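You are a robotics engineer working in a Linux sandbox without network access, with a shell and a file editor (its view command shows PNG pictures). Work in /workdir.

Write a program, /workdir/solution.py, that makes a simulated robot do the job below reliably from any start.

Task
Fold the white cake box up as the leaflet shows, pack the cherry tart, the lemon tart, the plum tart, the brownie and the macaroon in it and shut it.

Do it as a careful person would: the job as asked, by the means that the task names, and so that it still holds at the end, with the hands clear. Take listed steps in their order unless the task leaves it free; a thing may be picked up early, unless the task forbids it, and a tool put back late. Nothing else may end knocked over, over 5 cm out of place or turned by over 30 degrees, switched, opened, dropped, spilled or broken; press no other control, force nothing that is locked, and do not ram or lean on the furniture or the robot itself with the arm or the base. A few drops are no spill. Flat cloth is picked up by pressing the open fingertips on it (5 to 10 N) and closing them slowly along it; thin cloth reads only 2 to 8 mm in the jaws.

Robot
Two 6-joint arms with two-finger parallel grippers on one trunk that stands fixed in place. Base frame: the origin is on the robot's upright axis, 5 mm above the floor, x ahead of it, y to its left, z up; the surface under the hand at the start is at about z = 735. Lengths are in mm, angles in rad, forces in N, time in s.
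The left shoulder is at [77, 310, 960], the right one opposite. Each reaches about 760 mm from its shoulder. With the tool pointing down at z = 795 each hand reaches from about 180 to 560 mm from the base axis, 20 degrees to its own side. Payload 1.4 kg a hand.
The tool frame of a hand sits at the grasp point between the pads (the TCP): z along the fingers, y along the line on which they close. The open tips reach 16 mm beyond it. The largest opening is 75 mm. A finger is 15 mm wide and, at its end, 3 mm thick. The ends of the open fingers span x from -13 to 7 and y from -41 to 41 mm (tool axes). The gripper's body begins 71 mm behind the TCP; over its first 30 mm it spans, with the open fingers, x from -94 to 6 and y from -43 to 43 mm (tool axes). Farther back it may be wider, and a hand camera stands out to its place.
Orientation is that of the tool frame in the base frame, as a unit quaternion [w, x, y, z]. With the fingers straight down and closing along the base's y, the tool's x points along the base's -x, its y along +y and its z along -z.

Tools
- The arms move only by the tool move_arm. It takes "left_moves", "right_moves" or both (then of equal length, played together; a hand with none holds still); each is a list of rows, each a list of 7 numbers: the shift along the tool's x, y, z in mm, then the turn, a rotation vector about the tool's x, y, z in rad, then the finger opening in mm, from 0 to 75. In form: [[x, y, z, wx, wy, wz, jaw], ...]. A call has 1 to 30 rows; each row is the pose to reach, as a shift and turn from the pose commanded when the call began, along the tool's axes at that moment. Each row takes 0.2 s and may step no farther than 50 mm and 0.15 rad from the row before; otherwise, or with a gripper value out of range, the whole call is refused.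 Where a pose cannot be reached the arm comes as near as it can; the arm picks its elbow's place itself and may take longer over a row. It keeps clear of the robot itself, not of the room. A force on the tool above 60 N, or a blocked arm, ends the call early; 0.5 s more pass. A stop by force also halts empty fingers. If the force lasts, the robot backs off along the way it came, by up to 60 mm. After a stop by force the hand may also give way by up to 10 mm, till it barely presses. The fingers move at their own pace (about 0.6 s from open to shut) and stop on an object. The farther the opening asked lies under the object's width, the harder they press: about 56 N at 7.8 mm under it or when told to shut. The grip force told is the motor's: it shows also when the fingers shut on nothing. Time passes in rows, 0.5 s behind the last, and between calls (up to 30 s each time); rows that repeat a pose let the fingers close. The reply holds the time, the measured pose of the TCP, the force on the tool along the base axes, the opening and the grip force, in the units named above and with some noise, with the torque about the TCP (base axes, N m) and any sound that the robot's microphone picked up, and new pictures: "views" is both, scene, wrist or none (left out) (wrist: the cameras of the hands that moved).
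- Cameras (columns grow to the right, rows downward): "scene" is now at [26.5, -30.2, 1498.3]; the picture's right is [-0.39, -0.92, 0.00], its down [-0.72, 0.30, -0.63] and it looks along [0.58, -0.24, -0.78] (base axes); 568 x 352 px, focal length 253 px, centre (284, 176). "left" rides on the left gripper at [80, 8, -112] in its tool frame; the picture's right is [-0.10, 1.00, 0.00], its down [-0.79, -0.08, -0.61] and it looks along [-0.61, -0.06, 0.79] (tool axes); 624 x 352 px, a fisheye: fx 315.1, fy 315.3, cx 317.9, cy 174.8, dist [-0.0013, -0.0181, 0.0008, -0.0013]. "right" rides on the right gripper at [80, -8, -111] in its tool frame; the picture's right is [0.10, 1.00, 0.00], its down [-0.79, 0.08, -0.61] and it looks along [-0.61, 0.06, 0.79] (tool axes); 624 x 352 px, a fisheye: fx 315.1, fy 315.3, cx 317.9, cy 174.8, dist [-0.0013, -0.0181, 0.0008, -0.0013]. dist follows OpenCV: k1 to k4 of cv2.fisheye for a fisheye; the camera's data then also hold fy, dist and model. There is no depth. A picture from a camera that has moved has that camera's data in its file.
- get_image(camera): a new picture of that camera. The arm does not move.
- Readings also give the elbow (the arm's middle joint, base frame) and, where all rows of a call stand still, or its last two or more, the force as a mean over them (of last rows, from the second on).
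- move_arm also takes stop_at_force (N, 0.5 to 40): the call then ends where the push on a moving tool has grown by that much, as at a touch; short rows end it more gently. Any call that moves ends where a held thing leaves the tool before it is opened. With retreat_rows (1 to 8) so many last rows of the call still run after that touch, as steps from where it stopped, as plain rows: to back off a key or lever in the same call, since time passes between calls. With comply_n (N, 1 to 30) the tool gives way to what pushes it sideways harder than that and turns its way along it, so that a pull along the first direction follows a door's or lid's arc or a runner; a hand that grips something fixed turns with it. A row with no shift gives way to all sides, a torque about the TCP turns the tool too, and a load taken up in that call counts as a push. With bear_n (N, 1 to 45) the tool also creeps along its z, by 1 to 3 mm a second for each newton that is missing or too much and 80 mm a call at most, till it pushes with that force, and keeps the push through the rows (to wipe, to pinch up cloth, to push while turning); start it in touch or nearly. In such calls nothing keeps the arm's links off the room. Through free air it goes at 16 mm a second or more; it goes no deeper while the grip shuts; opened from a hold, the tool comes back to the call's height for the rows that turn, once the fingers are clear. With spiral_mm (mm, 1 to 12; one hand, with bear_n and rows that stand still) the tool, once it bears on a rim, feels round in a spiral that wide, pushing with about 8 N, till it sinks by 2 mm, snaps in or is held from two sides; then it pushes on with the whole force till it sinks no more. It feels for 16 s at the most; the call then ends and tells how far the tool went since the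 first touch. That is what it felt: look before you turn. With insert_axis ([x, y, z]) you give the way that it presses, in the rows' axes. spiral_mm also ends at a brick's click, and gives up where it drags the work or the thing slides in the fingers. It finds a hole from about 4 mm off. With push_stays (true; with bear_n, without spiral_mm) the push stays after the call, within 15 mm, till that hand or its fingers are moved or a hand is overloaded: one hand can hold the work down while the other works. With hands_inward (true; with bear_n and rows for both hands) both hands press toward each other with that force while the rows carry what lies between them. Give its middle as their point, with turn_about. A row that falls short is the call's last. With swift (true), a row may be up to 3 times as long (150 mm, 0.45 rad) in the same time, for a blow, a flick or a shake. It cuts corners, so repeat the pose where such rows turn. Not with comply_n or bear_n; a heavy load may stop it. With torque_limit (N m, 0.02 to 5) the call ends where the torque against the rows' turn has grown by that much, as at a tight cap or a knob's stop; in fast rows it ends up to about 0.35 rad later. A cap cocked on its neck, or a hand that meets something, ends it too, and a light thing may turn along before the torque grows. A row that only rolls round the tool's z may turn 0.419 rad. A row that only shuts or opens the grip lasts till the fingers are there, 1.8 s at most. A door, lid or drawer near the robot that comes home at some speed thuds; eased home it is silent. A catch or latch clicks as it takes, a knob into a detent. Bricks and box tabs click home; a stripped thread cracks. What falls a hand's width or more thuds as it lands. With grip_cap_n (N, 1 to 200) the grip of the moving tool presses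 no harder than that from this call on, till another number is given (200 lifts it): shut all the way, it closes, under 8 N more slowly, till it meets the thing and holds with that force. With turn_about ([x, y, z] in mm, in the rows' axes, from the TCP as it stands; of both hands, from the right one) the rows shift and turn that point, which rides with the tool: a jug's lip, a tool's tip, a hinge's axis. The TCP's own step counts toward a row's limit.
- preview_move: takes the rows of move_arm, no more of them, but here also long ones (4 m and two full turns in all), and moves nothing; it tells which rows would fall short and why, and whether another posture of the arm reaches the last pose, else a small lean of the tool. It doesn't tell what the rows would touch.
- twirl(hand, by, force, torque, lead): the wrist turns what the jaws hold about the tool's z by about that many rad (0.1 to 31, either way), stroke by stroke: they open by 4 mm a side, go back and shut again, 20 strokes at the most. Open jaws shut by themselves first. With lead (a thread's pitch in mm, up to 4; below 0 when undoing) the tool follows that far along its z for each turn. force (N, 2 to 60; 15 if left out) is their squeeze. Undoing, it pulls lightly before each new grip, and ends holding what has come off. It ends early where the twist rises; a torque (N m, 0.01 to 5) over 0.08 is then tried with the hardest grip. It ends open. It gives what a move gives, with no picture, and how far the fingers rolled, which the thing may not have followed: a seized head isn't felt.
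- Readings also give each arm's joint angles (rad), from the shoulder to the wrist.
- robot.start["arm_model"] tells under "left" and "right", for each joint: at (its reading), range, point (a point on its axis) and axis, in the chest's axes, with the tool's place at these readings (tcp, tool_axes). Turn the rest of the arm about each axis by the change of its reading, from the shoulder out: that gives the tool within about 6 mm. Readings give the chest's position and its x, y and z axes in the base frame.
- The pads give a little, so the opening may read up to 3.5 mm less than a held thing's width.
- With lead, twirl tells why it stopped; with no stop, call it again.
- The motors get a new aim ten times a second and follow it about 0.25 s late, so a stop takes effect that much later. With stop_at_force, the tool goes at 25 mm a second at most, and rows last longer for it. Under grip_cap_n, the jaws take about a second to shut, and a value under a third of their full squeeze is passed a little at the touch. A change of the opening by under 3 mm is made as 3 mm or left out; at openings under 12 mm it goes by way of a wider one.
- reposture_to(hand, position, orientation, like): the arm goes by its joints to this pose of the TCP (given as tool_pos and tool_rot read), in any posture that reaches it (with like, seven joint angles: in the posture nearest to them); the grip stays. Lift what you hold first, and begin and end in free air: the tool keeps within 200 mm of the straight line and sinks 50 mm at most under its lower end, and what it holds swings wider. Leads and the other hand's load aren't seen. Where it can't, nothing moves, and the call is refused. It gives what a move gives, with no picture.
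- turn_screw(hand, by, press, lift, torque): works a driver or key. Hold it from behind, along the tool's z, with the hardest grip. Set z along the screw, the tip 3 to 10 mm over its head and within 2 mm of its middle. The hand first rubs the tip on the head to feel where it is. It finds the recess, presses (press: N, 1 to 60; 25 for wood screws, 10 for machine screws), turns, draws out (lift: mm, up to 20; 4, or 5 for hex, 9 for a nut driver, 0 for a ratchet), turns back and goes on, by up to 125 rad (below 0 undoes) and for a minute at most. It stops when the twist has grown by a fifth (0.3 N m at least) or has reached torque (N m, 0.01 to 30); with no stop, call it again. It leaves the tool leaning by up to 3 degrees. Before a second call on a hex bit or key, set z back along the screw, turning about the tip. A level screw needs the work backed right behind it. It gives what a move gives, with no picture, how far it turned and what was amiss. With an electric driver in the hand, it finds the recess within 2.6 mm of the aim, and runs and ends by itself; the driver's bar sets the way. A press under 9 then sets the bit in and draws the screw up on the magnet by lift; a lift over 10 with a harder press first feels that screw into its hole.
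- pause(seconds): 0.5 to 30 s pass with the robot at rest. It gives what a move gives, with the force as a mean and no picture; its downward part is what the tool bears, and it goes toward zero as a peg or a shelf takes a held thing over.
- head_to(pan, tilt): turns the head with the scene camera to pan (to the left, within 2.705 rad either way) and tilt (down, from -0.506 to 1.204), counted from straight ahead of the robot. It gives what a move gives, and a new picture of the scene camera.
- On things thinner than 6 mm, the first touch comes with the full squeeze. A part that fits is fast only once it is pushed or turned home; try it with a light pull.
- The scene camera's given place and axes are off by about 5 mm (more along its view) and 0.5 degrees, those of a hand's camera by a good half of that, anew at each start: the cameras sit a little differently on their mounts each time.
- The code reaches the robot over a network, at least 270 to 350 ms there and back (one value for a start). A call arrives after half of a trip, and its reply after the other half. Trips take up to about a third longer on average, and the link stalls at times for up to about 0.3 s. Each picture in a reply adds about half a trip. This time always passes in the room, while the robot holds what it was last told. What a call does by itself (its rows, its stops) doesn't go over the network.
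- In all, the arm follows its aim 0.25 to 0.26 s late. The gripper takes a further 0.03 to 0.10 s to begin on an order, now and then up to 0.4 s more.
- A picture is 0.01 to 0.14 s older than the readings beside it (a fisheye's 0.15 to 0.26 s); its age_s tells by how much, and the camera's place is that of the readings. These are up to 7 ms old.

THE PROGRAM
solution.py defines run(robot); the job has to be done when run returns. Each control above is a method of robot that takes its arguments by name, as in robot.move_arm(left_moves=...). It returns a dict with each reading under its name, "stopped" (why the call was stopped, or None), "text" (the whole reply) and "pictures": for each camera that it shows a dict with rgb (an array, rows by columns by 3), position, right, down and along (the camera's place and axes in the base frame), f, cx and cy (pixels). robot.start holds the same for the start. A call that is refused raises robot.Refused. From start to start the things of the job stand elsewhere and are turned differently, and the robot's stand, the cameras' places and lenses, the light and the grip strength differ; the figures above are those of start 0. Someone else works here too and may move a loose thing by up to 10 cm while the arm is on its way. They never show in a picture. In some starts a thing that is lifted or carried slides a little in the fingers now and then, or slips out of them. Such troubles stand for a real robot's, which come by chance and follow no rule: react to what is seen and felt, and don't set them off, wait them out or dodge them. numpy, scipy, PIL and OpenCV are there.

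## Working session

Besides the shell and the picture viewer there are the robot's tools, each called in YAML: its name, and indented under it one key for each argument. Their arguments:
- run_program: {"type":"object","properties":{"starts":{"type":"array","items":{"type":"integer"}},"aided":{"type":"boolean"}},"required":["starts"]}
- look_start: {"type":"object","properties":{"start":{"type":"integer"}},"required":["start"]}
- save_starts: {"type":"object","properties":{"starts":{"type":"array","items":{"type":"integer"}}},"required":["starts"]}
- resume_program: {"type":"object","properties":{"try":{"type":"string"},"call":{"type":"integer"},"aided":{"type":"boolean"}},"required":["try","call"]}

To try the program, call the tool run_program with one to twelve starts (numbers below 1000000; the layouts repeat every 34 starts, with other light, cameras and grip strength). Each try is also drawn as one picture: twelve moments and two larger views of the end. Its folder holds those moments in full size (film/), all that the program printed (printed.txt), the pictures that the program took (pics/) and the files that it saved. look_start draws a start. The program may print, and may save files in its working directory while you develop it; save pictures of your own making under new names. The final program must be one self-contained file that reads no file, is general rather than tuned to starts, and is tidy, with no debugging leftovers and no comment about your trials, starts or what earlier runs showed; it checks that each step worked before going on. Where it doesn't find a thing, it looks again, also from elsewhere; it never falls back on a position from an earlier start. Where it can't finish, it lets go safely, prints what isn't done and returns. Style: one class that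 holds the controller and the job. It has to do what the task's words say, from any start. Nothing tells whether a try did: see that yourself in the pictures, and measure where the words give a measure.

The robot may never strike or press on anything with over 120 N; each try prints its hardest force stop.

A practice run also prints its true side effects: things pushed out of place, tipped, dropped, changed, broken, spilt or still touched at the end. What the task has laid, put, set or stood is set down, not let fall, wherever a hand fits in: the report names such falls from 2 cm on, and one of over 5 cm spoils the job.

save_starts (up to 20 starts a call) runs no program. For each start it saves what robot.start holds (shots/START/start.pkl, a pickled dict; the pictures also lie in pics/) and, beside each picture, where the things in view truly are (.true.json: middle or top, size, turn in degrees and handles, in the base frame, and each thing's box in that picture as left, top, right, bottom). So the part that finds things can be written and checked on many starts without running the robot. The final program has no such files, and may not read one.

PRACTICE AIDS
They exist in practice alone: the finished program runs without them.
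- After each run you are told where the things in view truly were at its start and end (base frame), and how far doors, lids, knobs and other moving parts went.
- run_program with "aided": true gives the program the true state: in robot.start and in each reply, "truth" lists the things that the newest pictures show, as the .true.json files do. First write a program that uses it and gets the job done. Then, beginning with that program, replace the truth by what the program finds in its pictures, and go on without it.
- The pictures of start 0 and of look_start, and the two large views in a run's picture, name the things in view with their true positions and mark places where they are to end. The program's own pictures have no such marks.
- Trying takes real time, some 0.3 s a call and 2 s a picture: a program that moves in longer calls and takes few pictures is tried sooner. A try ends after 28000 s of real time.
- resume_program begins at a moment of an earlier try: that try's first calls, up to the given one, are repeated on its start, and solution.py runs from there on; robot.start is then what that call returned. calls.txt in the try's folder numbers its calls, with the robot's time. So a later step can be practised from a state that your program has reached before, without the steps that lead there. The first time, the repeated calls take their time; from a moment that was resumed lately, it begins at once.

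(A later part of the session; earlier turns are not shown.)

```bash
cd /workdir; python3 - <<'E'
p='/workdir/dev/p6_pack.py'; t=open(p).read()
a=t.index("    def grasp_room("); b=t.index("    def berth(")
t=t[:a]+'''    def grasp_room(self, hand, grasp, jaw, points, table):
        """The room for a hand at a pastry. Little has to do, and at a pinch the hand may graze what lies about."""
        ways = [self.gripping(grasp, height, jaw) for height in (0, 25, 55)]
        least = min(apply(ways[0].pose, np.vstack(BODY))[:, 2].min() - table, *(self.ease(hand, way) for way in ways))
        for way in ways:
            if least > -5:
                least = min(least, self.clearance(hand, way, points, PARKED[OTHER[hand]]))
        return 1 + (3.5 if least > 0 else .2) * least

'''+t[b:]
t=t.replace('''    def pack_stances(self, kind, hands=HANDS):
        """The hand, its grasp of a pastry where that lies, and its grasp where it sets it down in the box.

''','''    def pack_stances(self, kind, hands=HANDS, shift=np.zeros(3)):
        """The hand, its grasp of a pastry where that lies, and its grasp where it sets it down in the box.

        The shift tells how far from where the head saw them the things round the pastry lie for the hand.
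''')
t=t.replace('''                                         lambda grasp: self.grasp_room(hand, grasp, PASTRIES[kind].width + 24, points))''','''                                         lambda grasp: self.grasp_room(hand, grasp, width + 24, points + shift, self.x[2] + shift[2]))''')
t=t.replace('''own = self.grasp_room(hand, end, PASTRIES[kind].width + 12, points)''','''own = self.grasp_room(hand, end, width + 12, points, self.x[2])''')
t=t.replace('''        place, chosen, upright = self.loose[kind], {}, []
''','''        place, width, chosen, upright = self.loose[kind], PASTRIES[kind].width, {}, []
''').replace("np.linalg.norm(GRID - place[:2], axis=2) > 60)][::5]","np.linalg.norm(GRID + shift[:2] - place[:2], axis=2) > 60)][::5]")
a=t.index("    def take("); b=t.index("    def set_down(")
t=t[:a]+'''    def close_on(self, hand, kind, way):
        """Brings the open jaws exactly to a waypoint round a pastry, and shuts them gently while the arm stands still."""
        aim = way.pose
        for _ in range(3):
            self.move(**{hand: [way._replace(pose=aim)]}, speed=80, hold=1)
            error = gap(self.tool(hand), way.pose)[:3]
            if np.linalg.norm(error) < 1.6:
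                break
            aim = pose(p=np.clip(.8 * error, -4, 4)) @ aim
            if self.solve(hand, aim) is None:
                break
        self.call('move_arm', grip_cap_n=2.5, **{hand + '_moves': [[0.] * 7] * 9})
        self.goal[hand] = self.goal[hand]._replace(jaw=0.)
        if not -11 < self.reading[hand + '_gripper_width'] - PASTRIES[kind].width < 8:
            raise Trouble(f'the jaws did not close on the {kind}')

    def take(self, kind):
        """Looks at a pastry with one hand, from ever closer, and grips it. Returns the hand and the grasps, as pack_stances does."""
        hands, seen = HANDS, self.loose[kind][:3].copy()
        for looks in range(6):
            room, choice = self.pack_stances(kind, hands, self.loose[kind][:3] - seen)
            if room < 0 or choice is None:
                raise Trouble(f'no hand gets at the {kind}')
            hand, start, _ = choice
            at = partial(self.gripping, start, jaw=PASTRIES[kind].width + 24)
            hands, above = [hand], at(max(30 if looks else 50, start.pitch))
            off = np.linalg.norm(gap(self.goal[hand].pose, above.pose) * [1, 1, 1, 40, 40, 40])
            if looks > 1 and off < 6 * looks:
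                self.move(**{hand: [above]}, speed=80)
                self.close_on(hand, kind, at(0))
                return choice
            self.calibrate(hand)
            self.park(OTHER[hand])
            reply = self.move(**{hand: [above] if off < 45 else self.route(hand, above.pose, above.jaw)}, hold=2, views='wrist')
            self.find_near(hand, reply, kind, np.r_[self.loose[kind][:2], seen[2], self.loose[kind][3]])
        raise Trouble(f'the {kind} keeps moving')

'''+t[b:]
open(p,'w').write(t)
E
cat dev/p7_shut.py; dev/nt.sh 128_19 260 300
```

```text
    # ------------------------------------------------------------------ shutting

    def behind(self, stance, point, lean=60, force=(0, 0), finger=1):
        """The lower (1) or upper (-1) fingertip of a wide open hand at a point (out, up) from the back crease."""
        return self.fingertip(self.crease('back'), stance, point, -lean, 75, force, finger * 37.5)

    def before(self, stance, point):
        """The tip of a shut hand at a point (out, up) from the front crease."""
        return self.fingertip(self.crease('front'), stance, point, -45, 0)

    def tucking(self, stance, point, force=(0, 0)):
        """The outer fingertip at a point (out, up) from the front crease, the inner one placed to keep the lid down."""
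        return self.fingertip(self.crease('front'), stance, point, -28, 36, force, 18)

    def on_lid(self, stance, height, jaw, press=0.):
        """The inner fingertip at a height over the front of the lid, the outer one clear of it."""
        return self.fingertip(self.crease('front'), stance, (-46, height), -10, jaw, (0, -press), -jaw / 2)

    def lid_ways(self, stance):
        """The upper finger swings the lid over while the lower one comes to stand behind the box; the hand leaves."""
        at = partial(self.behind, stance)
        arc = finer([(190, np.clip(self.angle('back') + .8 * self.angle('lid') - 8, 23, 62)), (170, 62), (80, 90)], 5)
        swing = [self.behind(stance._replace(pitch=stance.pitch + 14), polar(*arc[0]) + [45, z], finger=-1) for z in (25, 0)]
        swing += [at(polar(*point), finger=-1) for point in arc]
        swing += [at((18, 8), force=(-1.5, 0)), at((2, 5), force=(-2, -1.5)), at((2, 2), force=(-2, -4))._replace(speed=30),
                  at((2, 2), force=(-2, -18)), at((2, 2), 50, (-2, -18))]
        return swing, [at((2, 2), 52), at((20, 30), 55), at((50, 90), 50), at((90, 130), 45)]

    def shut_stances(self):
        """Stances at the front and at the back of the box, for when the board is empty."""
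        points, chosen = np.vstack([self.scenery['standing'], self.scenery['board'] - 20 * UP]), {}

        def front_ways(front):
            return [self.before(front, (12, 24)), self.before(front, (35, 130)),
                    self.tucking(front, (-20, 165)), self.tucking(front, (-15, 46)), self.on_lid(front, 39, 70), self.on_lid(front, 80, 70)]

        def room(rear):
            swing, leave = self.lid_ways(rear)
            least = self.room('right', [*swing[::3], swing[-1], leave[-1]], points)
            if least > 0:
                own, chosen[rear] = self.roomiest(self.stances(['left'], [0], (8, 18, 28, 0)),
                                                  lambda front: self.room('left', front_ways(front), points, swing[-1]))
                least = min(least, own)
            return least

        least, rear = self.roomiest(self.stances(['right'], [0], (12, 0, 22, 28)), room)
        return least, (chosen.get(rear), rear)

    def on_flap(self, distance, off=0.):
        """The point (out, up) from the front crease that lies off the flap's outer face, at a distance from its crease."""
        point = [0, PANELS['flap'][1][1] + distance, -off]
        return apply(inverse(self.crease('front')) @ self.box() @ self.panel_poses()['flap'], point)[1:]

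    def tuck(self, stance):
        """One finger bends the flap in behind the front wall; the other keeps the lid down, and then presses it home."""
        def finger():
            return max(apply(inverse(self.crease('front')) @ self.tool('left'), TIP + [[0, 18, 0], [0, -18, 0]])[:, 1:].tolist())

        at, lid = partial(self.tucking, stance), partial(self.on_lid, stance)
        over = self.on_flap(21, 25)
        down = [at(point, force) for point, force in (((-14, 112), (-.5, -.6)), ((-13, 85), (-2, -.8))) if point[1] < over[1] - 28]
        self.move(left=[at((35, over[1])), at(over), at(self.on_flap(21)), *down], speed=60); rep(self,'left','front','back','lid','flap')
        for push in range(3, 9):
            reply = self.move(left=[at((-16, 66), (-push, -.8))], speed=40, hold=3, views='both')
            self.loosen(8, 2, back=(86, 2), lid=(78, 3), flap=(88, 12))
            self.see(reply); rep(self,'left','front','back','lid','flap')
            root = self.on_flap(0)
            if (root + LENGTH['flap'] * unit(finger() - root))[0] < -11.5:
                break
        else:
            raise Trouble('the flap did not bend far enough')
        self.move(left=[at((-15, 54), (-push, -1.5)), at((-13, 45), (-push, -2))], speed=30, hold=3); rep(self,'left','front','back','lid','flap')
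        if finger()[1] > 52:
            raise Trouble('the flap did not go in behind the front wall')
        self.move(left=[lid(60, 36, 1.5), *[lid(58, 70, 1.5)] * 3, lid(39, 70, 6)], speed=50, hold=3); rep(self,'left','front','back','lid','flap')
        self.move(left=[lid(39, 70), lid(80, 70)], speed=60); rep(self,'left','front','back','lid','flap')

    def bring_down(self, front, rear):
        """One hand swings the lid over and stops the box; the other tucks the flap in."""
        at = partial(self.before, front)
        self.park(*HANDS)
        self.hover('right', lambda: self.lid_ways(rear)[0][0])
        self.hover('left', lambda: at((25, 60)))
        self.move(left=[at((12, 24)), at((2, 24))], speed=60, hold=1)
        swing, leave = self.lid_ways(rear)
        try:
            self.move(right=swing, speed=60, hold=2)
            self.loosen(6, 2, back=(90, 2), lid=(58, 6))
            self.see(self.move(left=[at((10, 26)), at((38, 70)), at((35, 130))], speed=80, hold=2, views='both')); rep(self,'right','back','back','lid','flap')
            self.tuck(front)
        except Trouble:
            self.loosen(40, 8, back=(47, 6), lid=(SET * (self.angle('lid') - FLEX), 10), flap=(58, 8))
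            self.move(left=[self.tucking(front, (45, 150))._replace(jaw=70.)], speed=80)
            self.move(right=swing[::-1], speed=60)
            raise
        self.loosen(back=(87, 2), lid=(95, 2), flap=(84, 5))
        self.see(self.move(right=leave, left=[at((60, 130))], speed=80, hold=8, views='both'), 'back', 'lid')

    def shut(self, choice):
        """Brings the lid down, if it is not, and sees with both hands away that it lies level and hides the pastries."""
        def level():
            return self.angle('back') > 80 and abs(self.angle('back') + self.angle('lid') - 182) < 5

        if not level():
            self.bring_down(*choice)
        self.park(*HANDS)
        view = self.views(self.call('get_image', camera='scene')['pictures'])[0]
        places = {kind: np.r_[apply(self.box(), [*points.mean(0)[:2], CARD]), 0] for kind, points in self.packed.items()}
        if not level() or sum(self.spot(view, kind, place[None])[0] > .17 for kind, place in places.items()) > 1:
            self.loosen(back=(52, 8), lid=(48, 8), flap=(55, 10))
            raise Trouble('the lid does not stay down')
261 macaroon in [421. -109.] err [-0. -13. 2. 0.] tilt 0
261 SHUT THE LID (l+1/0/8 r-1/0/22) room 22 cpu 0
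263 see 0.51 
268 see 0.93 moved [-1.8 4.2 -3.1] 
268 [[-35, 55], [15, -3]] -49 F [-2. 4. 19.] w 73.9 g 0.0 [91, 66, 52] [419.0, -84.0, 745.0] 0 
269 [[-45, 102], [-11, 84]] -28 F [-5. 7. 1.] w 36.2 g 0.6 [91, 67, 87] [419.0, -84.0, 745.0] 0 
270 see 0.80 moved [2.4 -13.6 1. ] ERR lid 81/74 ERR flap 58/85
270 [[-39, 86], [-5, 67]] -29 F [1. 2. 1.] w 36.2 g 0.8 [90, 74, 85] [419.0, -96.0, 745.0] 0 
271 [[-49, 84], [-15, 66]] -28 F [-3. 5. 0.] w 36.3 g 1.8 [90, 73, 110] [419.0, -96.0, 745.0] 0 
272 [[-53, 70], [-21, 52]] -31 F [-1. 4. 3.] w 34.4 g 2.8 [86, 82, 121] [420.0, -97.0, 745.0] 0 
273 [[-48, 49], [23, 36]] -10 F [-2. 2. 12.] w 69.6 g 0.0 [91, 86, 38] [418.0, -94.0, 745.0] 0 
274 [[-50, 82], [21, 69]] -11 F [0. -0. -2.] w 69.8 g 0.4 [85, 77, 54] [418.0, -85.0, 745.0] 0 
275 FAIL the box does not look as it should ['shut:1964', 'bring_down:1956', 'see:2089', 'see:885']
282 see 0.89 back=27 lid=42 flap=86 moved [-5.7 139.2 -3.6] ERR back 27/34 ERR lid 42/36 ERR flap 86/105
282 SHUT THE LID (l+1/0/18 r-1/0/12) room 9 cpu 1
284 see 0.60 moved [-0.5 3.2 0.7] ERR back 31/37 ERR flap 95/104
285 see 0.77 ERR flap 98/104
289 [[-46, 55], [3, -3]] -49 F [-2. 1. 17.] w 73.8 g 0.0 [90, 72, 103] [409.0, 40.0, 745.0] 0 
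290 [[-21, 85], [14, 70]] -23 F [-3. 9. 3.] w 35.5 g 0.1 [85, 80, 103] [415.0, 38.0, 746.0] 0 
291 see 0.50 moved [6.1 1.6 -4.9] ERR box[-0.5 -6.6 -25. ] -2.0 t16 ERR lid 77/94 ERR flap 90/103
291 [[-33, 85], [1, 68]] -23 F [1. 8. 5.] w 35.4 g 0.0 [87, 94, 103] [416.0, 34.0, 770.0] 16 
292 see 0.45 ERR box[-0.7 -5.2 -26. ] -2.3 t17 ERR lid 78/94 ERR flap 92/103
292 [[-36, 84], [-2, 68]] -25 F [-4. 8. 4.] w 35.5 g 0.0 [87, 94, 103] [418.0, 34.0, 771.0] 17 
296 FAIL the box does not look as it should ['shut:1964', 'bring_down:1949', 'tuck:1925', 'see:2089', 'see:885']
300 see 0.86 back=50 lid=64 flap=107 moved [0.8 -3.1 0.5] 
```

```bash
cd /workdir; for n in 9 1 23 31 36 38 39 40; do echo == $n; dev/nt.sh 128_$n | awk '/SHUT THE/{p=1} p' | grep -v END | sed -E 's/ w [0-9.]+ g [0-9.]+//; s/\.0([],])/\1/g' | cut -c1-110; done; rm -f /tmp/*.png; python3 dev/ov.py 3 0.8 128_19:slr:270
```

```text
== 9
299 SHUT THE LID (l+1/0/8 r-1/0/12) room 11 cpu 0
301 see 0.52 
306 see 0.85 moved [1. 4. -0.] 
306 [[-34, 59], [15, 1]] -50 F [-1. 5. 19.] [91, 65, 61] [475, -77, 750] 0 
307 [[-47, 101], [-13, 83]] -28 F [-5. 4. 1.] [84, 75, 77] [475, -77, 750] 0 
308 see 0.76 moved [-0.4 -13. -0.1] 
308 [[-43, 89], [-9, 70]] -29 F [0. 2. 2.] [85, 78, 85] [475, -88, 750] 0 
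309 [[-52, 87], [-19, 68]] -29 F [0. 3. 2.] [85, 78, 109] [475, -88, 750] 0 
310 [[-53, 67], [-19, 48]] -30 F [-3. 5. 3.] [86, 84, 118] [475, -88, 750] 0 
311 [[-50, 37], [21, 24]] -10 F [-3. 1. 7.] [90, 93, 88] [475, -88, 750] 0 
312 [[-47, 76], [24, 63]] -10 F [2. -1. -1.] [90, 93, 87] [475, -88, 750] 0 
313 see 0.86 back=87 lid=95 moved [-0.6 4.8 0.5] ERR sideL 94/89
== 1
284 SHUT THE LID (l+1/0/0 r-1/0/12) room 20 cpu 0
286 see 0.70 
291 [[-37, 56], [12, -2]] -49 F [-0. 6. 19.] [91, 67, 58] [421, -72, 744] 0 
292 [[-45, 101], [-10, 83]] -28 F [-6. 7. 1.] [90, 68, 86] [421, -72, 744] 0 
293 see 0.97 moved [1.2 -10.5 -0.3] 
293 [[-43, 84], [-9, 66]] -29 F [-1. 2. 1.] [85, 79, 86] [423, -82, 744] 0 
294 [[-51, 84], [-17, 65]] -28 F [-4. 6. 0.] [85, 78, 104] [423, -82, 744] 0 
295 [[-48, 65], [-13, 46]] -29 F [1. 4. 2.] [86, 85, 101] [423, -83, 744] 0 
296 [[-48, 37], [23, 25]] -10 F [1. -0. 7.] [89, 93, 87] [423, -82, 744] 0 
297 [[-47, 78], [24, 65]] -10 F [1. -1. -2.] [89, 93, 87] [423, -82, 744] 0 
298 see 0.89 back=88 lid=94 moved [0. 5.6 0.6] ERR sideL 94/89
== 23
290 SHUT THE LID (l+1/0/28 r-1/0/12) room 10 cpu 0
293 see 0.52 
298 [[-33, 58], [17, 0]] -49 F [1. 7. 22.] [91, 65, 60] [419, -128, 743] 0 
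299 [[-46, 106], [-12, 88]] -28 F [-4. 7. 2.] [86, 72, 81] [419, -128, 743] 0 
300 see 0.83 moved [-0.6 -4.7 -0.3] 
300 [[-45, 90], [-12, 71]] -29 F [-3. 6. 1.] [85, 78, 95] [419, -131, 743] 0 
301 see 0.84 moved [0.6 -8.3 -0.2] 
301 [[-46, 91], [-12, 72]] -29 F [1. 3. 2.] [85, 78, 97] [419, -138, 743] 0 
302 see 0.70 ERR flap 105/115
302 [[-52, 91], [-18, 72]] -30 F [-2. 6. 2.] [85, 78, 115] [419, -139, 743] 0 
303 [[-52, 67], [-18, 48]] -30 F [1. 4. 3.] [86, 86, 112] [420, -142, 743] 0 
304 [[-50, 40], [21, 27]] -10 F [2. -3. 6.] [90, 93, 88] [420, -142, 743] 0 
305 [[-47, 80], [24, 68]] -10 F [-0. -1. -2.] [89, 94, 86] [420, -142, 743] 0 
306 see 0.83 back=87 lid=95 ERR sideL 95/89
== 31
313 SHUT THE LID (l+1/0/8 r-1/0/12) room 39 cpu 0
315 see 0.62 
316 see 0.79 ERR top 81/91
320 see 0.95 ERR top 82/91
320 [[-35, 60], [15, 2]] -49 F [3. 6. 23.] [91, 67, 57] [405, -59, 733] 0 
321 [[-45, 104], [-11, 86]] -28 F [-4. 6. 1.] [88, 71, 79] [405, -59, 733] 0 
322 see 0.84 moved [2. -11.6 -0.2] ERR top 82/91 ERR flap 53/81
322 [[-42, 86], [-8, 68]] -29 F [-1. 4. 1.] [85, 80, 81] [406, -69, 733] 0 
323 [[-49, 88], [-15, 69]] -29 F [-1. 5. 1.] [85, 79, 102] [407, -69, 733] 0 
324 [[-47, 62], [-13, 44]] -28 F [-1. 4. 1.] [86, 87, 102] [406, -69, 733] 0 
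325 [[-43, 38], [29, 27]] -9 F [-2. 2. 7.] [88, 94, 85] [406, -67, 733] 0 
326 [[-47, 80], [24, 67]] -10 F [0. 1. -2.] [87, 95, 84] [406, -67, 733] 0 
327 see 0.83 back=87 lid=95 moved [-2.2 7.1 1. ] ERR sideL 95/90
== 36
252 SHUT THE LID (l+1/0/8 r-1/0/12) room 27 cpu 0
254 see 0.60 
259 see 0.86 moved [-0.7 3.5 -1. ] 
259 [[-35, 55], [15, -3]] -49 F [0. 5. 19.] [91, 65, 47] [423, -71, 747] 0 
260 [[-46, 99], [-12, 82]] -28 F [1. 3. 1.] [88, 72, 72] [422, -75, 747] 0 
261 see 0.79 moved [2. -14.6 -0.1] ERR flap 56/76
261 [[-40, 87], [-6, 68]] -29 F [-3. 4. -0.] [85, 79, 76] [424, -84, 747] 0 
262 [[-48, 84], [-14, 66]] -28 F [-1. 4. 0.] [85, 79, 99] [424, -84, 747] 0 
263 [[-46, 64], [-12, 45]] -29 F [-4. 6. 2.] [86, 86, 98] [424, -84, 747] 0 
264 [[-45, 37], [26, 25]] -9 F [-3. 2. 7.] [88, 94, 85] [424, -83, 747] 0 
265 [[-47, 80], [24, 67]] -10 F [-2. 2. -2.] [88, 94, 85] [424, -83, 747] 0 
266 see 0.88 back=88 lid=94 moved [-2. 7.3 0.5] ERR sideL 95/90
== 38
256 SHUT THE LID (l+1/0/8 r-1/0/22) room 41 cpu 0
258 see 0.63 
263 [[-35, 57], [13, -1]] -50 F [-0. 4. 20.] [91, 66, 60] [430, -42, 742] 0 
264 [[-47, 104], [-12, 86]] -28 F [-0. 4. 1.] [90, 68, 80] [431, -45, 742] 0 
265 see 0.90 moved [2.6 -10. -0.6] ERR fearR 97/90
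265 [[-43, 90], [-9, 71]] -29 F [-2. 6. 1.] [85, 79, 84] [433, -51, 742] 0 
266 see 0.89 ERR fearR 97/90
266 [[-51, 88], [-17, 69]] -29 F [-2. 6. 1.] [85, 79, 106] [433, -51, 742] 0 
267 [[-47, 61], [-13, 43]] -28 F [-2. 5. 2.] [86, 87, 103] [432, -52, 742] 0 
268 [[-41, 38], [30, 27]] -9 F [-3. 2. 8.] [87, 95, 84] [425, -41, 742] 0 
269 [[-46, 80], [25, 68]] -10 F [0. 0. -3.] [87, 95, 84] [427, -43, 742] 0 
270 see 0.78 back=88 lid=94 moved [-6.3 9.8 1.3] ERR fearR 97/90 ERR sideL 95/90
== 39
287 SHUT THE LID (l+1/0/8 r-1/0/12) room 23 cpu 0
289 see 0.58 
294 [[-36, 56], [14, -1]] -49 F [-1. 5. 19.] [91, 65, 51] [412, -74, 751] 0 
295 [[-46, 101], [-12, 83]] -28 F [-4. 5. 2.] [85, 74, 79] [412, -74, 751] 0 
296 see 0.75 moved [1.9 -12.6 0. ] 
296 [[-42, 87], [-8, 68]] -29 F [-3. 2. 1.] [85, 79, 81] [413, -86, 751] 0 
297 [[-50, 86], [-16, 67]] -29 F [-1. 5. 1.] [85, 78, 104] [413, -86, 751] 0 
298 [[-48, 64], [-14, 45]] -28 F [-4. 6. 1.] [86, 85, 104] [413, -86, 751] 0 
299 [[-46, 37], [26, 25]] -10 F [0. -0. 8.] [87, 95, 84] [413, -86, 751] 0 
300 [[-47, 78], [24, 66]] -10 F [-1. -1. -2.] [87, 95, 84] [413, -86, 751] 0 
301 see 0.85 back=87 lid=95 moved [-1.9 7.4 0.3] ERR sideL 95/90
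== 40
465 SHUT THE LID (l+1/0/8 r-1/0/22) room 39 cpu 0
467 see 0.62 
472 see 0.92 moved [-0.7 3.8 -0.7] 
472 [[-38, 58], [12, 0]] -50 F [0. 3. 18.] [91, 66, 60] [422, -102, 745] 0 
473 [[-45, 102], [-11, 84]] -28 F [-5. 6. -0.] [87, 72, 79] [422, -103, 745] 0 
474 see 0.90 moved [0.6 -9.6 0.1] ERR fearR 98/90
474 [[-43, 88], [-9, 69]] -29 F [-0. 3. 2.] [85, 79, 84] [423, -110, 745] 0 
475 see 0.93 ERR fearR 98/90
475 [[-50, 89], [-16, 71]] -29 F [-4. 7. 1.] [85, 78, 102] [423, -110, 745] 0 
476 [[-48, 63], [-14, 45]] -29 F [-2. 4. 2.] [86, 86, 105] [423, -110, 745] 0 
477 [[-43, 37], [29, 26]] -9 F [3. -3. 9.] [88, 95, 85] [422, -109, 745] 0 
478 [[-46, 78], [25, 65]] -10 F [0. -1. -3.] [88, 95, 85] [422, -109, 745] 0 
479 see 0.79 back=88 lid=94 moved [-1. 4.7 0.9] ERR fearR 97/90 ERR sideL 95/90
```

View /tmp/a.png

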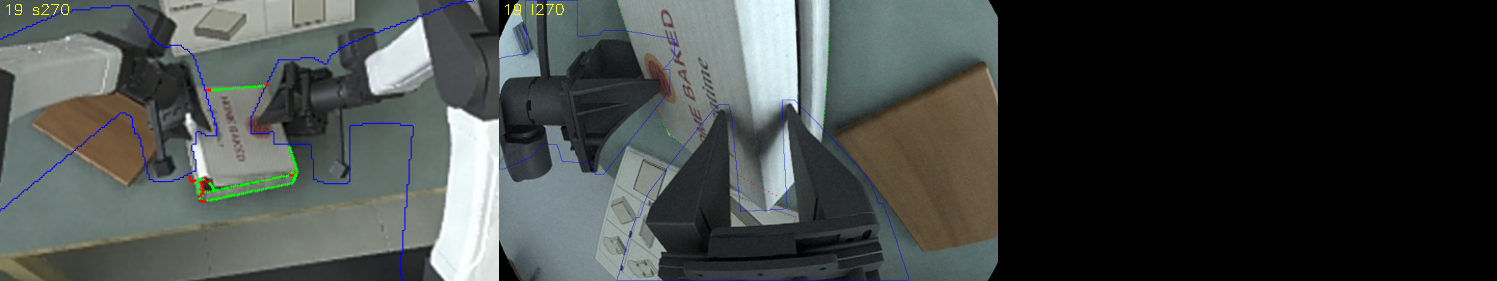

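```bash
cd /workdir; python3 - <<'E'
p='/workdir/dev/p7_shut.py'; t=open(p).read()
a=t.index("    def tuck(self"); b=t.index("    def bring_down(")
t=t[:a]+'''    def tuck(self, stance):
        """One finger bends the flap in behind the front wall; the other keeps the lid down, and then presses it home."""
        def tips():
            """Where (out, up) the inner and the outer fingertip are."""
            both = TIP + np.outer([-.5, .5], [0, self.goal['left'].jaw, 0])
            return np.array(sorted(apply(inverse(self.crease('front')) @ self.tool('left'), both)[:, 1:].tolist()))

        at, lid = partial(self.tucking, stance), partial(self.on_lid, stance)
        over = np.maximum(self.on_flap(21, 25), self.on_flap(0))
        down = [at(point, force) for point, force in (((-14, 112), (-.5, -.6)), ((-13, 85), (-2, -.8))) if point[1] < over[1] - 28]
        self.move(left=[at((35, over[1])), at(over), at(self.on_flap(21)), *down], speed=60); rep(self,'left','front','back','lid','flap')
        for push in range(3, 9):
            reply = self.move(left=[at((-16, 66), (-push, -.8))], speed=40, hold=3, views='both')
            self.loosen(8, 2, back=(86, 2), lid=(78, 3), flap=(88, 12))
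            self.see(reply); rep(self,'left','front','back','lid','flap')
            root = self.on_flap(0)
            if (root + LENGTH['flap'] * unit(tips()[1] - root))[0] < -11.5:
                break
        else:
            raise Trouble('the flap did not bend far enough')
        for press in np.arange(2, 8, 1.2):
            self.move(left=[at((-13, 45), (-push, -press))], speed=30, hold=3); rep(self,'left','front','back','lid','flap')
            if tips()[0, 1] < 63.5:
                break
        else:
            raise Trouble('the flap did not go in behind the front wall')
        self.move(left=[lid(60, 36, press - .5), *[lid(58, 70, press - .5)] * 3], speed=50)
        for press in (6, 9):
            self.move(left=[lid(39, 70, press)], speed=50, hold=3); rep(self,'left','front','back','lid','flap')
            if tips()[0, 1] < 42:
                break
        height = tips()[0, 1]
        self.move(left=[lid(39, 70), lid(80, 70)], speed=60); rep(self,'left','front','back','lid','flap')
        if height > 44:
            raise Trouble('the lid did not go right down')

'''+t[b:]
t=t.replace('''        self.move(left=[at((12, 24)), at((2, 24))], speed=60, hold=1)
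        swing, leave = self.lid_ways(rear)
''','''        stop, (swing, leave) = [at((25, 60)), at((12, 24)), at((2, 24))], self.lid_ways(rear)
        self.move(left=stop, speed=60, hold=1)
''').replace('''            self.tuck(front)
        except''','''            self.tuck(front)
            self.loosen(back=(87, 2), lid=(95, 2), flap=(84, 5))
            self.see(self.move(left=[self.on_lid(front, 130, 70), at((60, 130))], speed=80, hold=6, views='both'), 'lid')
            if not self.lid_level(9):
                raise Trouble('the lid springs up again')
        except''').replace('''            self.move(left=[self.tucking(front, (45, 150))._replace(jaw=70.)], speed=80)
''','''            self.move(left=[self.tucking(front, (45, 150))._replace(jaw=70.), at((60, 110)), *stop], speed=80)
''').replace('''        self.loosen(back=(87, 2), lid=(95, 2), flap=(84, 5))
        self.see(self.move(right=leave, left=[at((60, 130))], speed=80, hold=8, views='both'), 'back', 'lid')
''','''        self.loosen(back=(87, 2), lid=(95, 2))
        self.see(self.move(right=leave, left=[self.goal['left']], speed=80, hold=8, views='both'), 'back', 'lid')

    def lid_level(self, within=5):
        return self.angle('back') > 80 and abs(self.angle('back') + self.angle('lid') - 182) < within
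''').replace('''        def level():
            return self.angle('back') > 80 and abs(self.angle('back') + self.angle('lid') - 182) < 5

''','').replace("not level()","not self.lid_level()")
open(p,'w').write(t)
p='/workdir/dev/dbg.py'; t=open(p).read()
t=t.replace("if changed==('back','lid')","if changed in(('back','lid'),('lid',))")
open(p,'w').write(t)
E
sq() { sed -E 's/\.0([],])/\1/g' | cut -c1-150; }; dev/nt.sh 128_41 113 147 | sq; echo; dev/nt.sh 128_9 137 146 | sq;  echo; dev/nt.sh 128_23 128 133 | sq
```

```text
113 see 0.72 front=14 ERR fearL 76/83
114 bend front plan 67 jaw 45 w 52 g 8.3
115 see 0.74 front=32 ERR fearL 77/83
115 ROLL THE INNER WALL OVER AND LOCK ITS TABS (r+1/50/0 l+1/-45/12) room 6 cpu 1
116 see 0.75 ERR fearL 77/83
118 bend front plan 84 jaw 53 w 54 g 0.2
119 see 0.83 top=66 ERR sideL 80/74
120 [[-43, 49], [1, 4]] -46 F [2. 11. 19.] w 60.6 g 3.5 [96, 60, 11, 132, 125, 78, 77] [401, -208, 739] 0 tab -35.0/54.5
121 [[-44, 47], [0, 2]] -45 F [2. 10. 17.] w 60.6 g 2.8 [96, 64, 10, 130, 129, 78, 78] [401, -209, 739] 0 tab -34.4/51.5
122 [[-41, 35], [-2, 17]] -25 F [2. 11. 39.] w 40.4 g 32.5 [96, 60, 22, 132, 132, 80, 79] [401, -209, 739] 0 tab -34.7/47.5
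123 [[-49, 49], [-5, 4]] -46 F [0. 12. 11.] w 60.8 g 4.1 [95, 68, 13, 132, 135, 81, 80] [401, -209, 739] 0 tab -35.0/47.9
124 [[-44, 33], [-1, 13]] -25 F [-0. 12. 38.] w 44.5 g 39.9 [94, 59, 28, 133, 137, 82, 81] [401, -210, 739] 0 tab -35.6/44.5
125 [[-48, 47], [-6, 3]] -46 F [0. 13. 10.] w 58.7 g 2.3 [94, 69, 16, 135, 138, 83, 82] [401, -210, 739] 0 tab -35.5/45.2
126 [[-43, 32], [-2, 12]] -25 F [-1. 13. 37.] w 43.2 g 39.6 [94, 62, 27, 135, 140, 84, 83] [401, -210, 739] 0 tab -36.1/43.3
127 [[-52, 47], [-7, 2]] -45 F [-1. 12. 9.] w 61.0 g 5.7 [92, 70, 18, 132, 139, 84, 83] [401, -210, 739] 0 tab -36.7/44.7
128 FAIL the inner wall jams on the ears ['double_wall:1422', 'roll_down:1353']
133 see 0.90 front=58 inner=13 moved [3. -3.8 0.9] 
134 see 0.83 front=56 inner=15 ERR fearR 98/80
134 ROLL THE INNER WALL OVER AND LOCK ITS TABS (r+1/50/0 l+1/-45/12) room 6 cpu 1
135 see 0.88 ERR fearR 98/80
137 bend front plan 84 jaw 63 w 62 g 0.0
138 see 0.81 top=58 
139 [[-43, 49], [1, 3]] -46 F [3. 12. 18.] w 60.6 g 3.4 [96, 50, 26, 126, '-', 78, 77] [403, -214, 739] 0 tab -35.5/52.1
140 [[-43, 47], [1, 2]] -45 F [1. 9. 18.] w 60.5 g 2.7 [95, 55, 24, 125, '-', 78, 79] [403, -214, 739] 0 tab -35.3/49.9
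141 [[-38, 33], [1, 15]] -24 F [2. 12. 38.] w 40.6 g 37.8 [94, 35, 56, 123, '-', 80, 80] [403, -214, 739] 0 tab -37.5/43.7
142 [[-49, 47], [-4, 2]] -45 F [-3. 14. 10.] w 61.0 g 6.2 [94, 50, 40, 121, '-', 81, 81] [403, -215, 739] 0 tab -36.9/44.4
143 [[-42, 30], [1, 10]] -25 F [-3. 14. 35.] w 45.0 g 31.5 [93, 37, 60, 120, '-', 83, 82] [403, -215, 739] 0 tab -38.9/40.8
144 [[-48, 45], [-4, 2]] -44 F [-0. 12. 11.] w 58.7 g 4.0 [92, 56, 39, 117, '-', 84, 84] [403, -216, 739] 0 tab -37.8/41.5
145 [[-39, 27], [1, 9]] -23 F [-9. 17. 38.] w 41.6 g 37.3 [92, 28, 77, 111, '-', 84, 86] [404, -216, 739] 0 tab -41.9/36.4
146 [[-45, 45], [1, 2]] -43 F [-3. 13. 12.] w 61.1 g 0.1 [92, 52, 44, 99, '-', 82, 83] [404, -216, 739] 0 tab -38.6/41.1
147 FAIL the inner wall jams on the ears ['double_wall:1422', 'roll_down:1353']

138 see 0.69 ERR front 28/21
138 ROLL THE INNER WALL OVER AND LOCK ITS TABS (r+1/50/12 l+1/-45/24) room 14 cpu 18
139 see 0.79 moved [-3.4 -1.3 -0.8] 
141 bend front plan 84 jaw 51 w 52 g 4.3
142 see 0.83 top=67 
143 [[-42, 41], [3, -3]] -44 F [1. 10. 19.] w 60.7 g 2.8 [92, 68, 18, 117, 114, 84, 84] [474, -231, 750] 0 tab -36.7/45.8
144 [[-41, 39], [4, -4]] -43 F [-0. 9. 21.] w 60.1 g 0.1 [92, 76, 14, 117, 114, 86, 86] [474, -231, 750] 0 tab -36.9/43.5
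145 [[-24, 8], [7, -2]] -19 F [3. 4. 35.] w 30.0 g 22.6 [91, 36, 101, 101, 95, 92, 87] [474, -232, 750] 0 tab -53.7/17.2
146 !! stopped in row 3 (left hand): the force on the tool passed its limit at 92 roll_down
146 FAIL a move ended early (stopped in row 3 (left hand): the force on the tool passed its limit at 92 N (the readings ['double_wall:1422', 'roll_dow

128 see 0.60 moved [5.4 2.9 1.1] ERR fearL 100/81
128 ROLL THE INNER WALL OVER AND LOCK ITS TABS (r+1/50/12 l+1/-45/24) room 13 cpu 24
129 see 0.69 ERR fearL 99/81
131 bend front plan 84 jaw 53 w 54 g 0.1
132 see 0.76 top=66 
133 !! stopped in row 14 (left hand): the force on the tool passed its limit at 60 level_inner_wall
133 FAIL a move ended early (stopped in row 14 (left hand): the force on the tool passed its limit at 60 N (the reading ['double_wall:1422', 'roll_dow
```

```bash
cd /workdir; ls dev; wc -l dev/p[0-9]*_*.py; cat dev/mk.sh; cat dev/fk.sh
```

```text
an1.py
an2.py
an3.py
an4.py
an5.py
an6.py
an7.py
an8.py
an_arms.py
base0.py
bx.py
cam.py
dbg.py
e_dent.py
e_ear.py
e_l0.py
e_l1.py
e_part.py
e_roll.py
e_sq.py
e_x.py
earsim.py
exp.py
exp1.py
exp_arms.py
exp_click.py
exp_horn.py
exp_lift.py
exp_lift2.py
exp_pack.py
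exp_roll.py
exp_shut.py
exp_stroke.py
exp_stroke2.py
exp_tuck.py
fake.py
fk.sh
fl.py
gr.py
jt.py
kin.py
lib.py
logs.py
lp.py
mac.py
map.py
mk.sh
mont.py
nt.sh
old
old_p1.txt
ortho.py
ov.py
p0_head.py
p1_arm.py
p2_see.py
p3_survey.py
p4_fold.py
p5_plan.py
p6_pack.py
p7_shut.py
p8_job.py
part.sh
pd.py
pd2.py
pd3.py
reach.py
sm.sh
sq.sh
st_bend.py
st_first.py
t_drag.py
t_far.py
t_first.py
t_pack.py
t_roll.py
t_roll2.py
t_see.py
t_shut.py
tab.py
tab2.py
tips.py
tr.py
truetip.py
vis.py
zoom.py
   307 dev/p0_head.py
   320 dev/p1_arm.py
   286 dev/p2_see.py
   100 dev/p3_survey.py
   465 dev/p4_fold.py
   173 dev/p5_plan.py
   226 dev/p6_pack.py
   128 dev/p7_shut.py
    71 dev/p8_job.py
  2076 total
#!/bin/bash
# mk.sh [expfile] [run folder, call number to resume after]
cd /workdir; cat dev/p[0-9]*_*.py dev/dbg.py > dev/lib.py; cat dev/lib.py ${1:-dev/exp.py} > solution.py
if [ -n "$2" ]; then python3 - "$2" "$3" >> solution.py <<'P'
import sys,pickle,base64,zlib
L=pickle.load(open(sys.argv[1]+'/log.pkl','rb')); e=[e for _,_,e in L if e and e['n']==int(sys.argv[2])+1][0]
print('STATE=%r'%base64.b64encode(zlib.compress(pickle.dumps(e['pre']))))
P
fi
python3 -c "import solution"
#!/bin/bash
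# compact fake runs, two at a time
cd /workdir; export OMP_NUM_THREADS=1 OPENBLAS_NUM_THREADS=1
printf '%s\n' "$@" | xargs -P2 -I{} sh -c 'python3 dev/fake.py {} > /tmp/fk_{}.txt 2>&1'
for n in "$@"; do echo "== $n: $(grep -E 'SLIDE|EXC|FAIL|END|Error|DRAG' /tmp/fk_$n.txt | sed 's/  */ /g' | tr '\n' ';' | cut -c1-${W:-420})"; done
```

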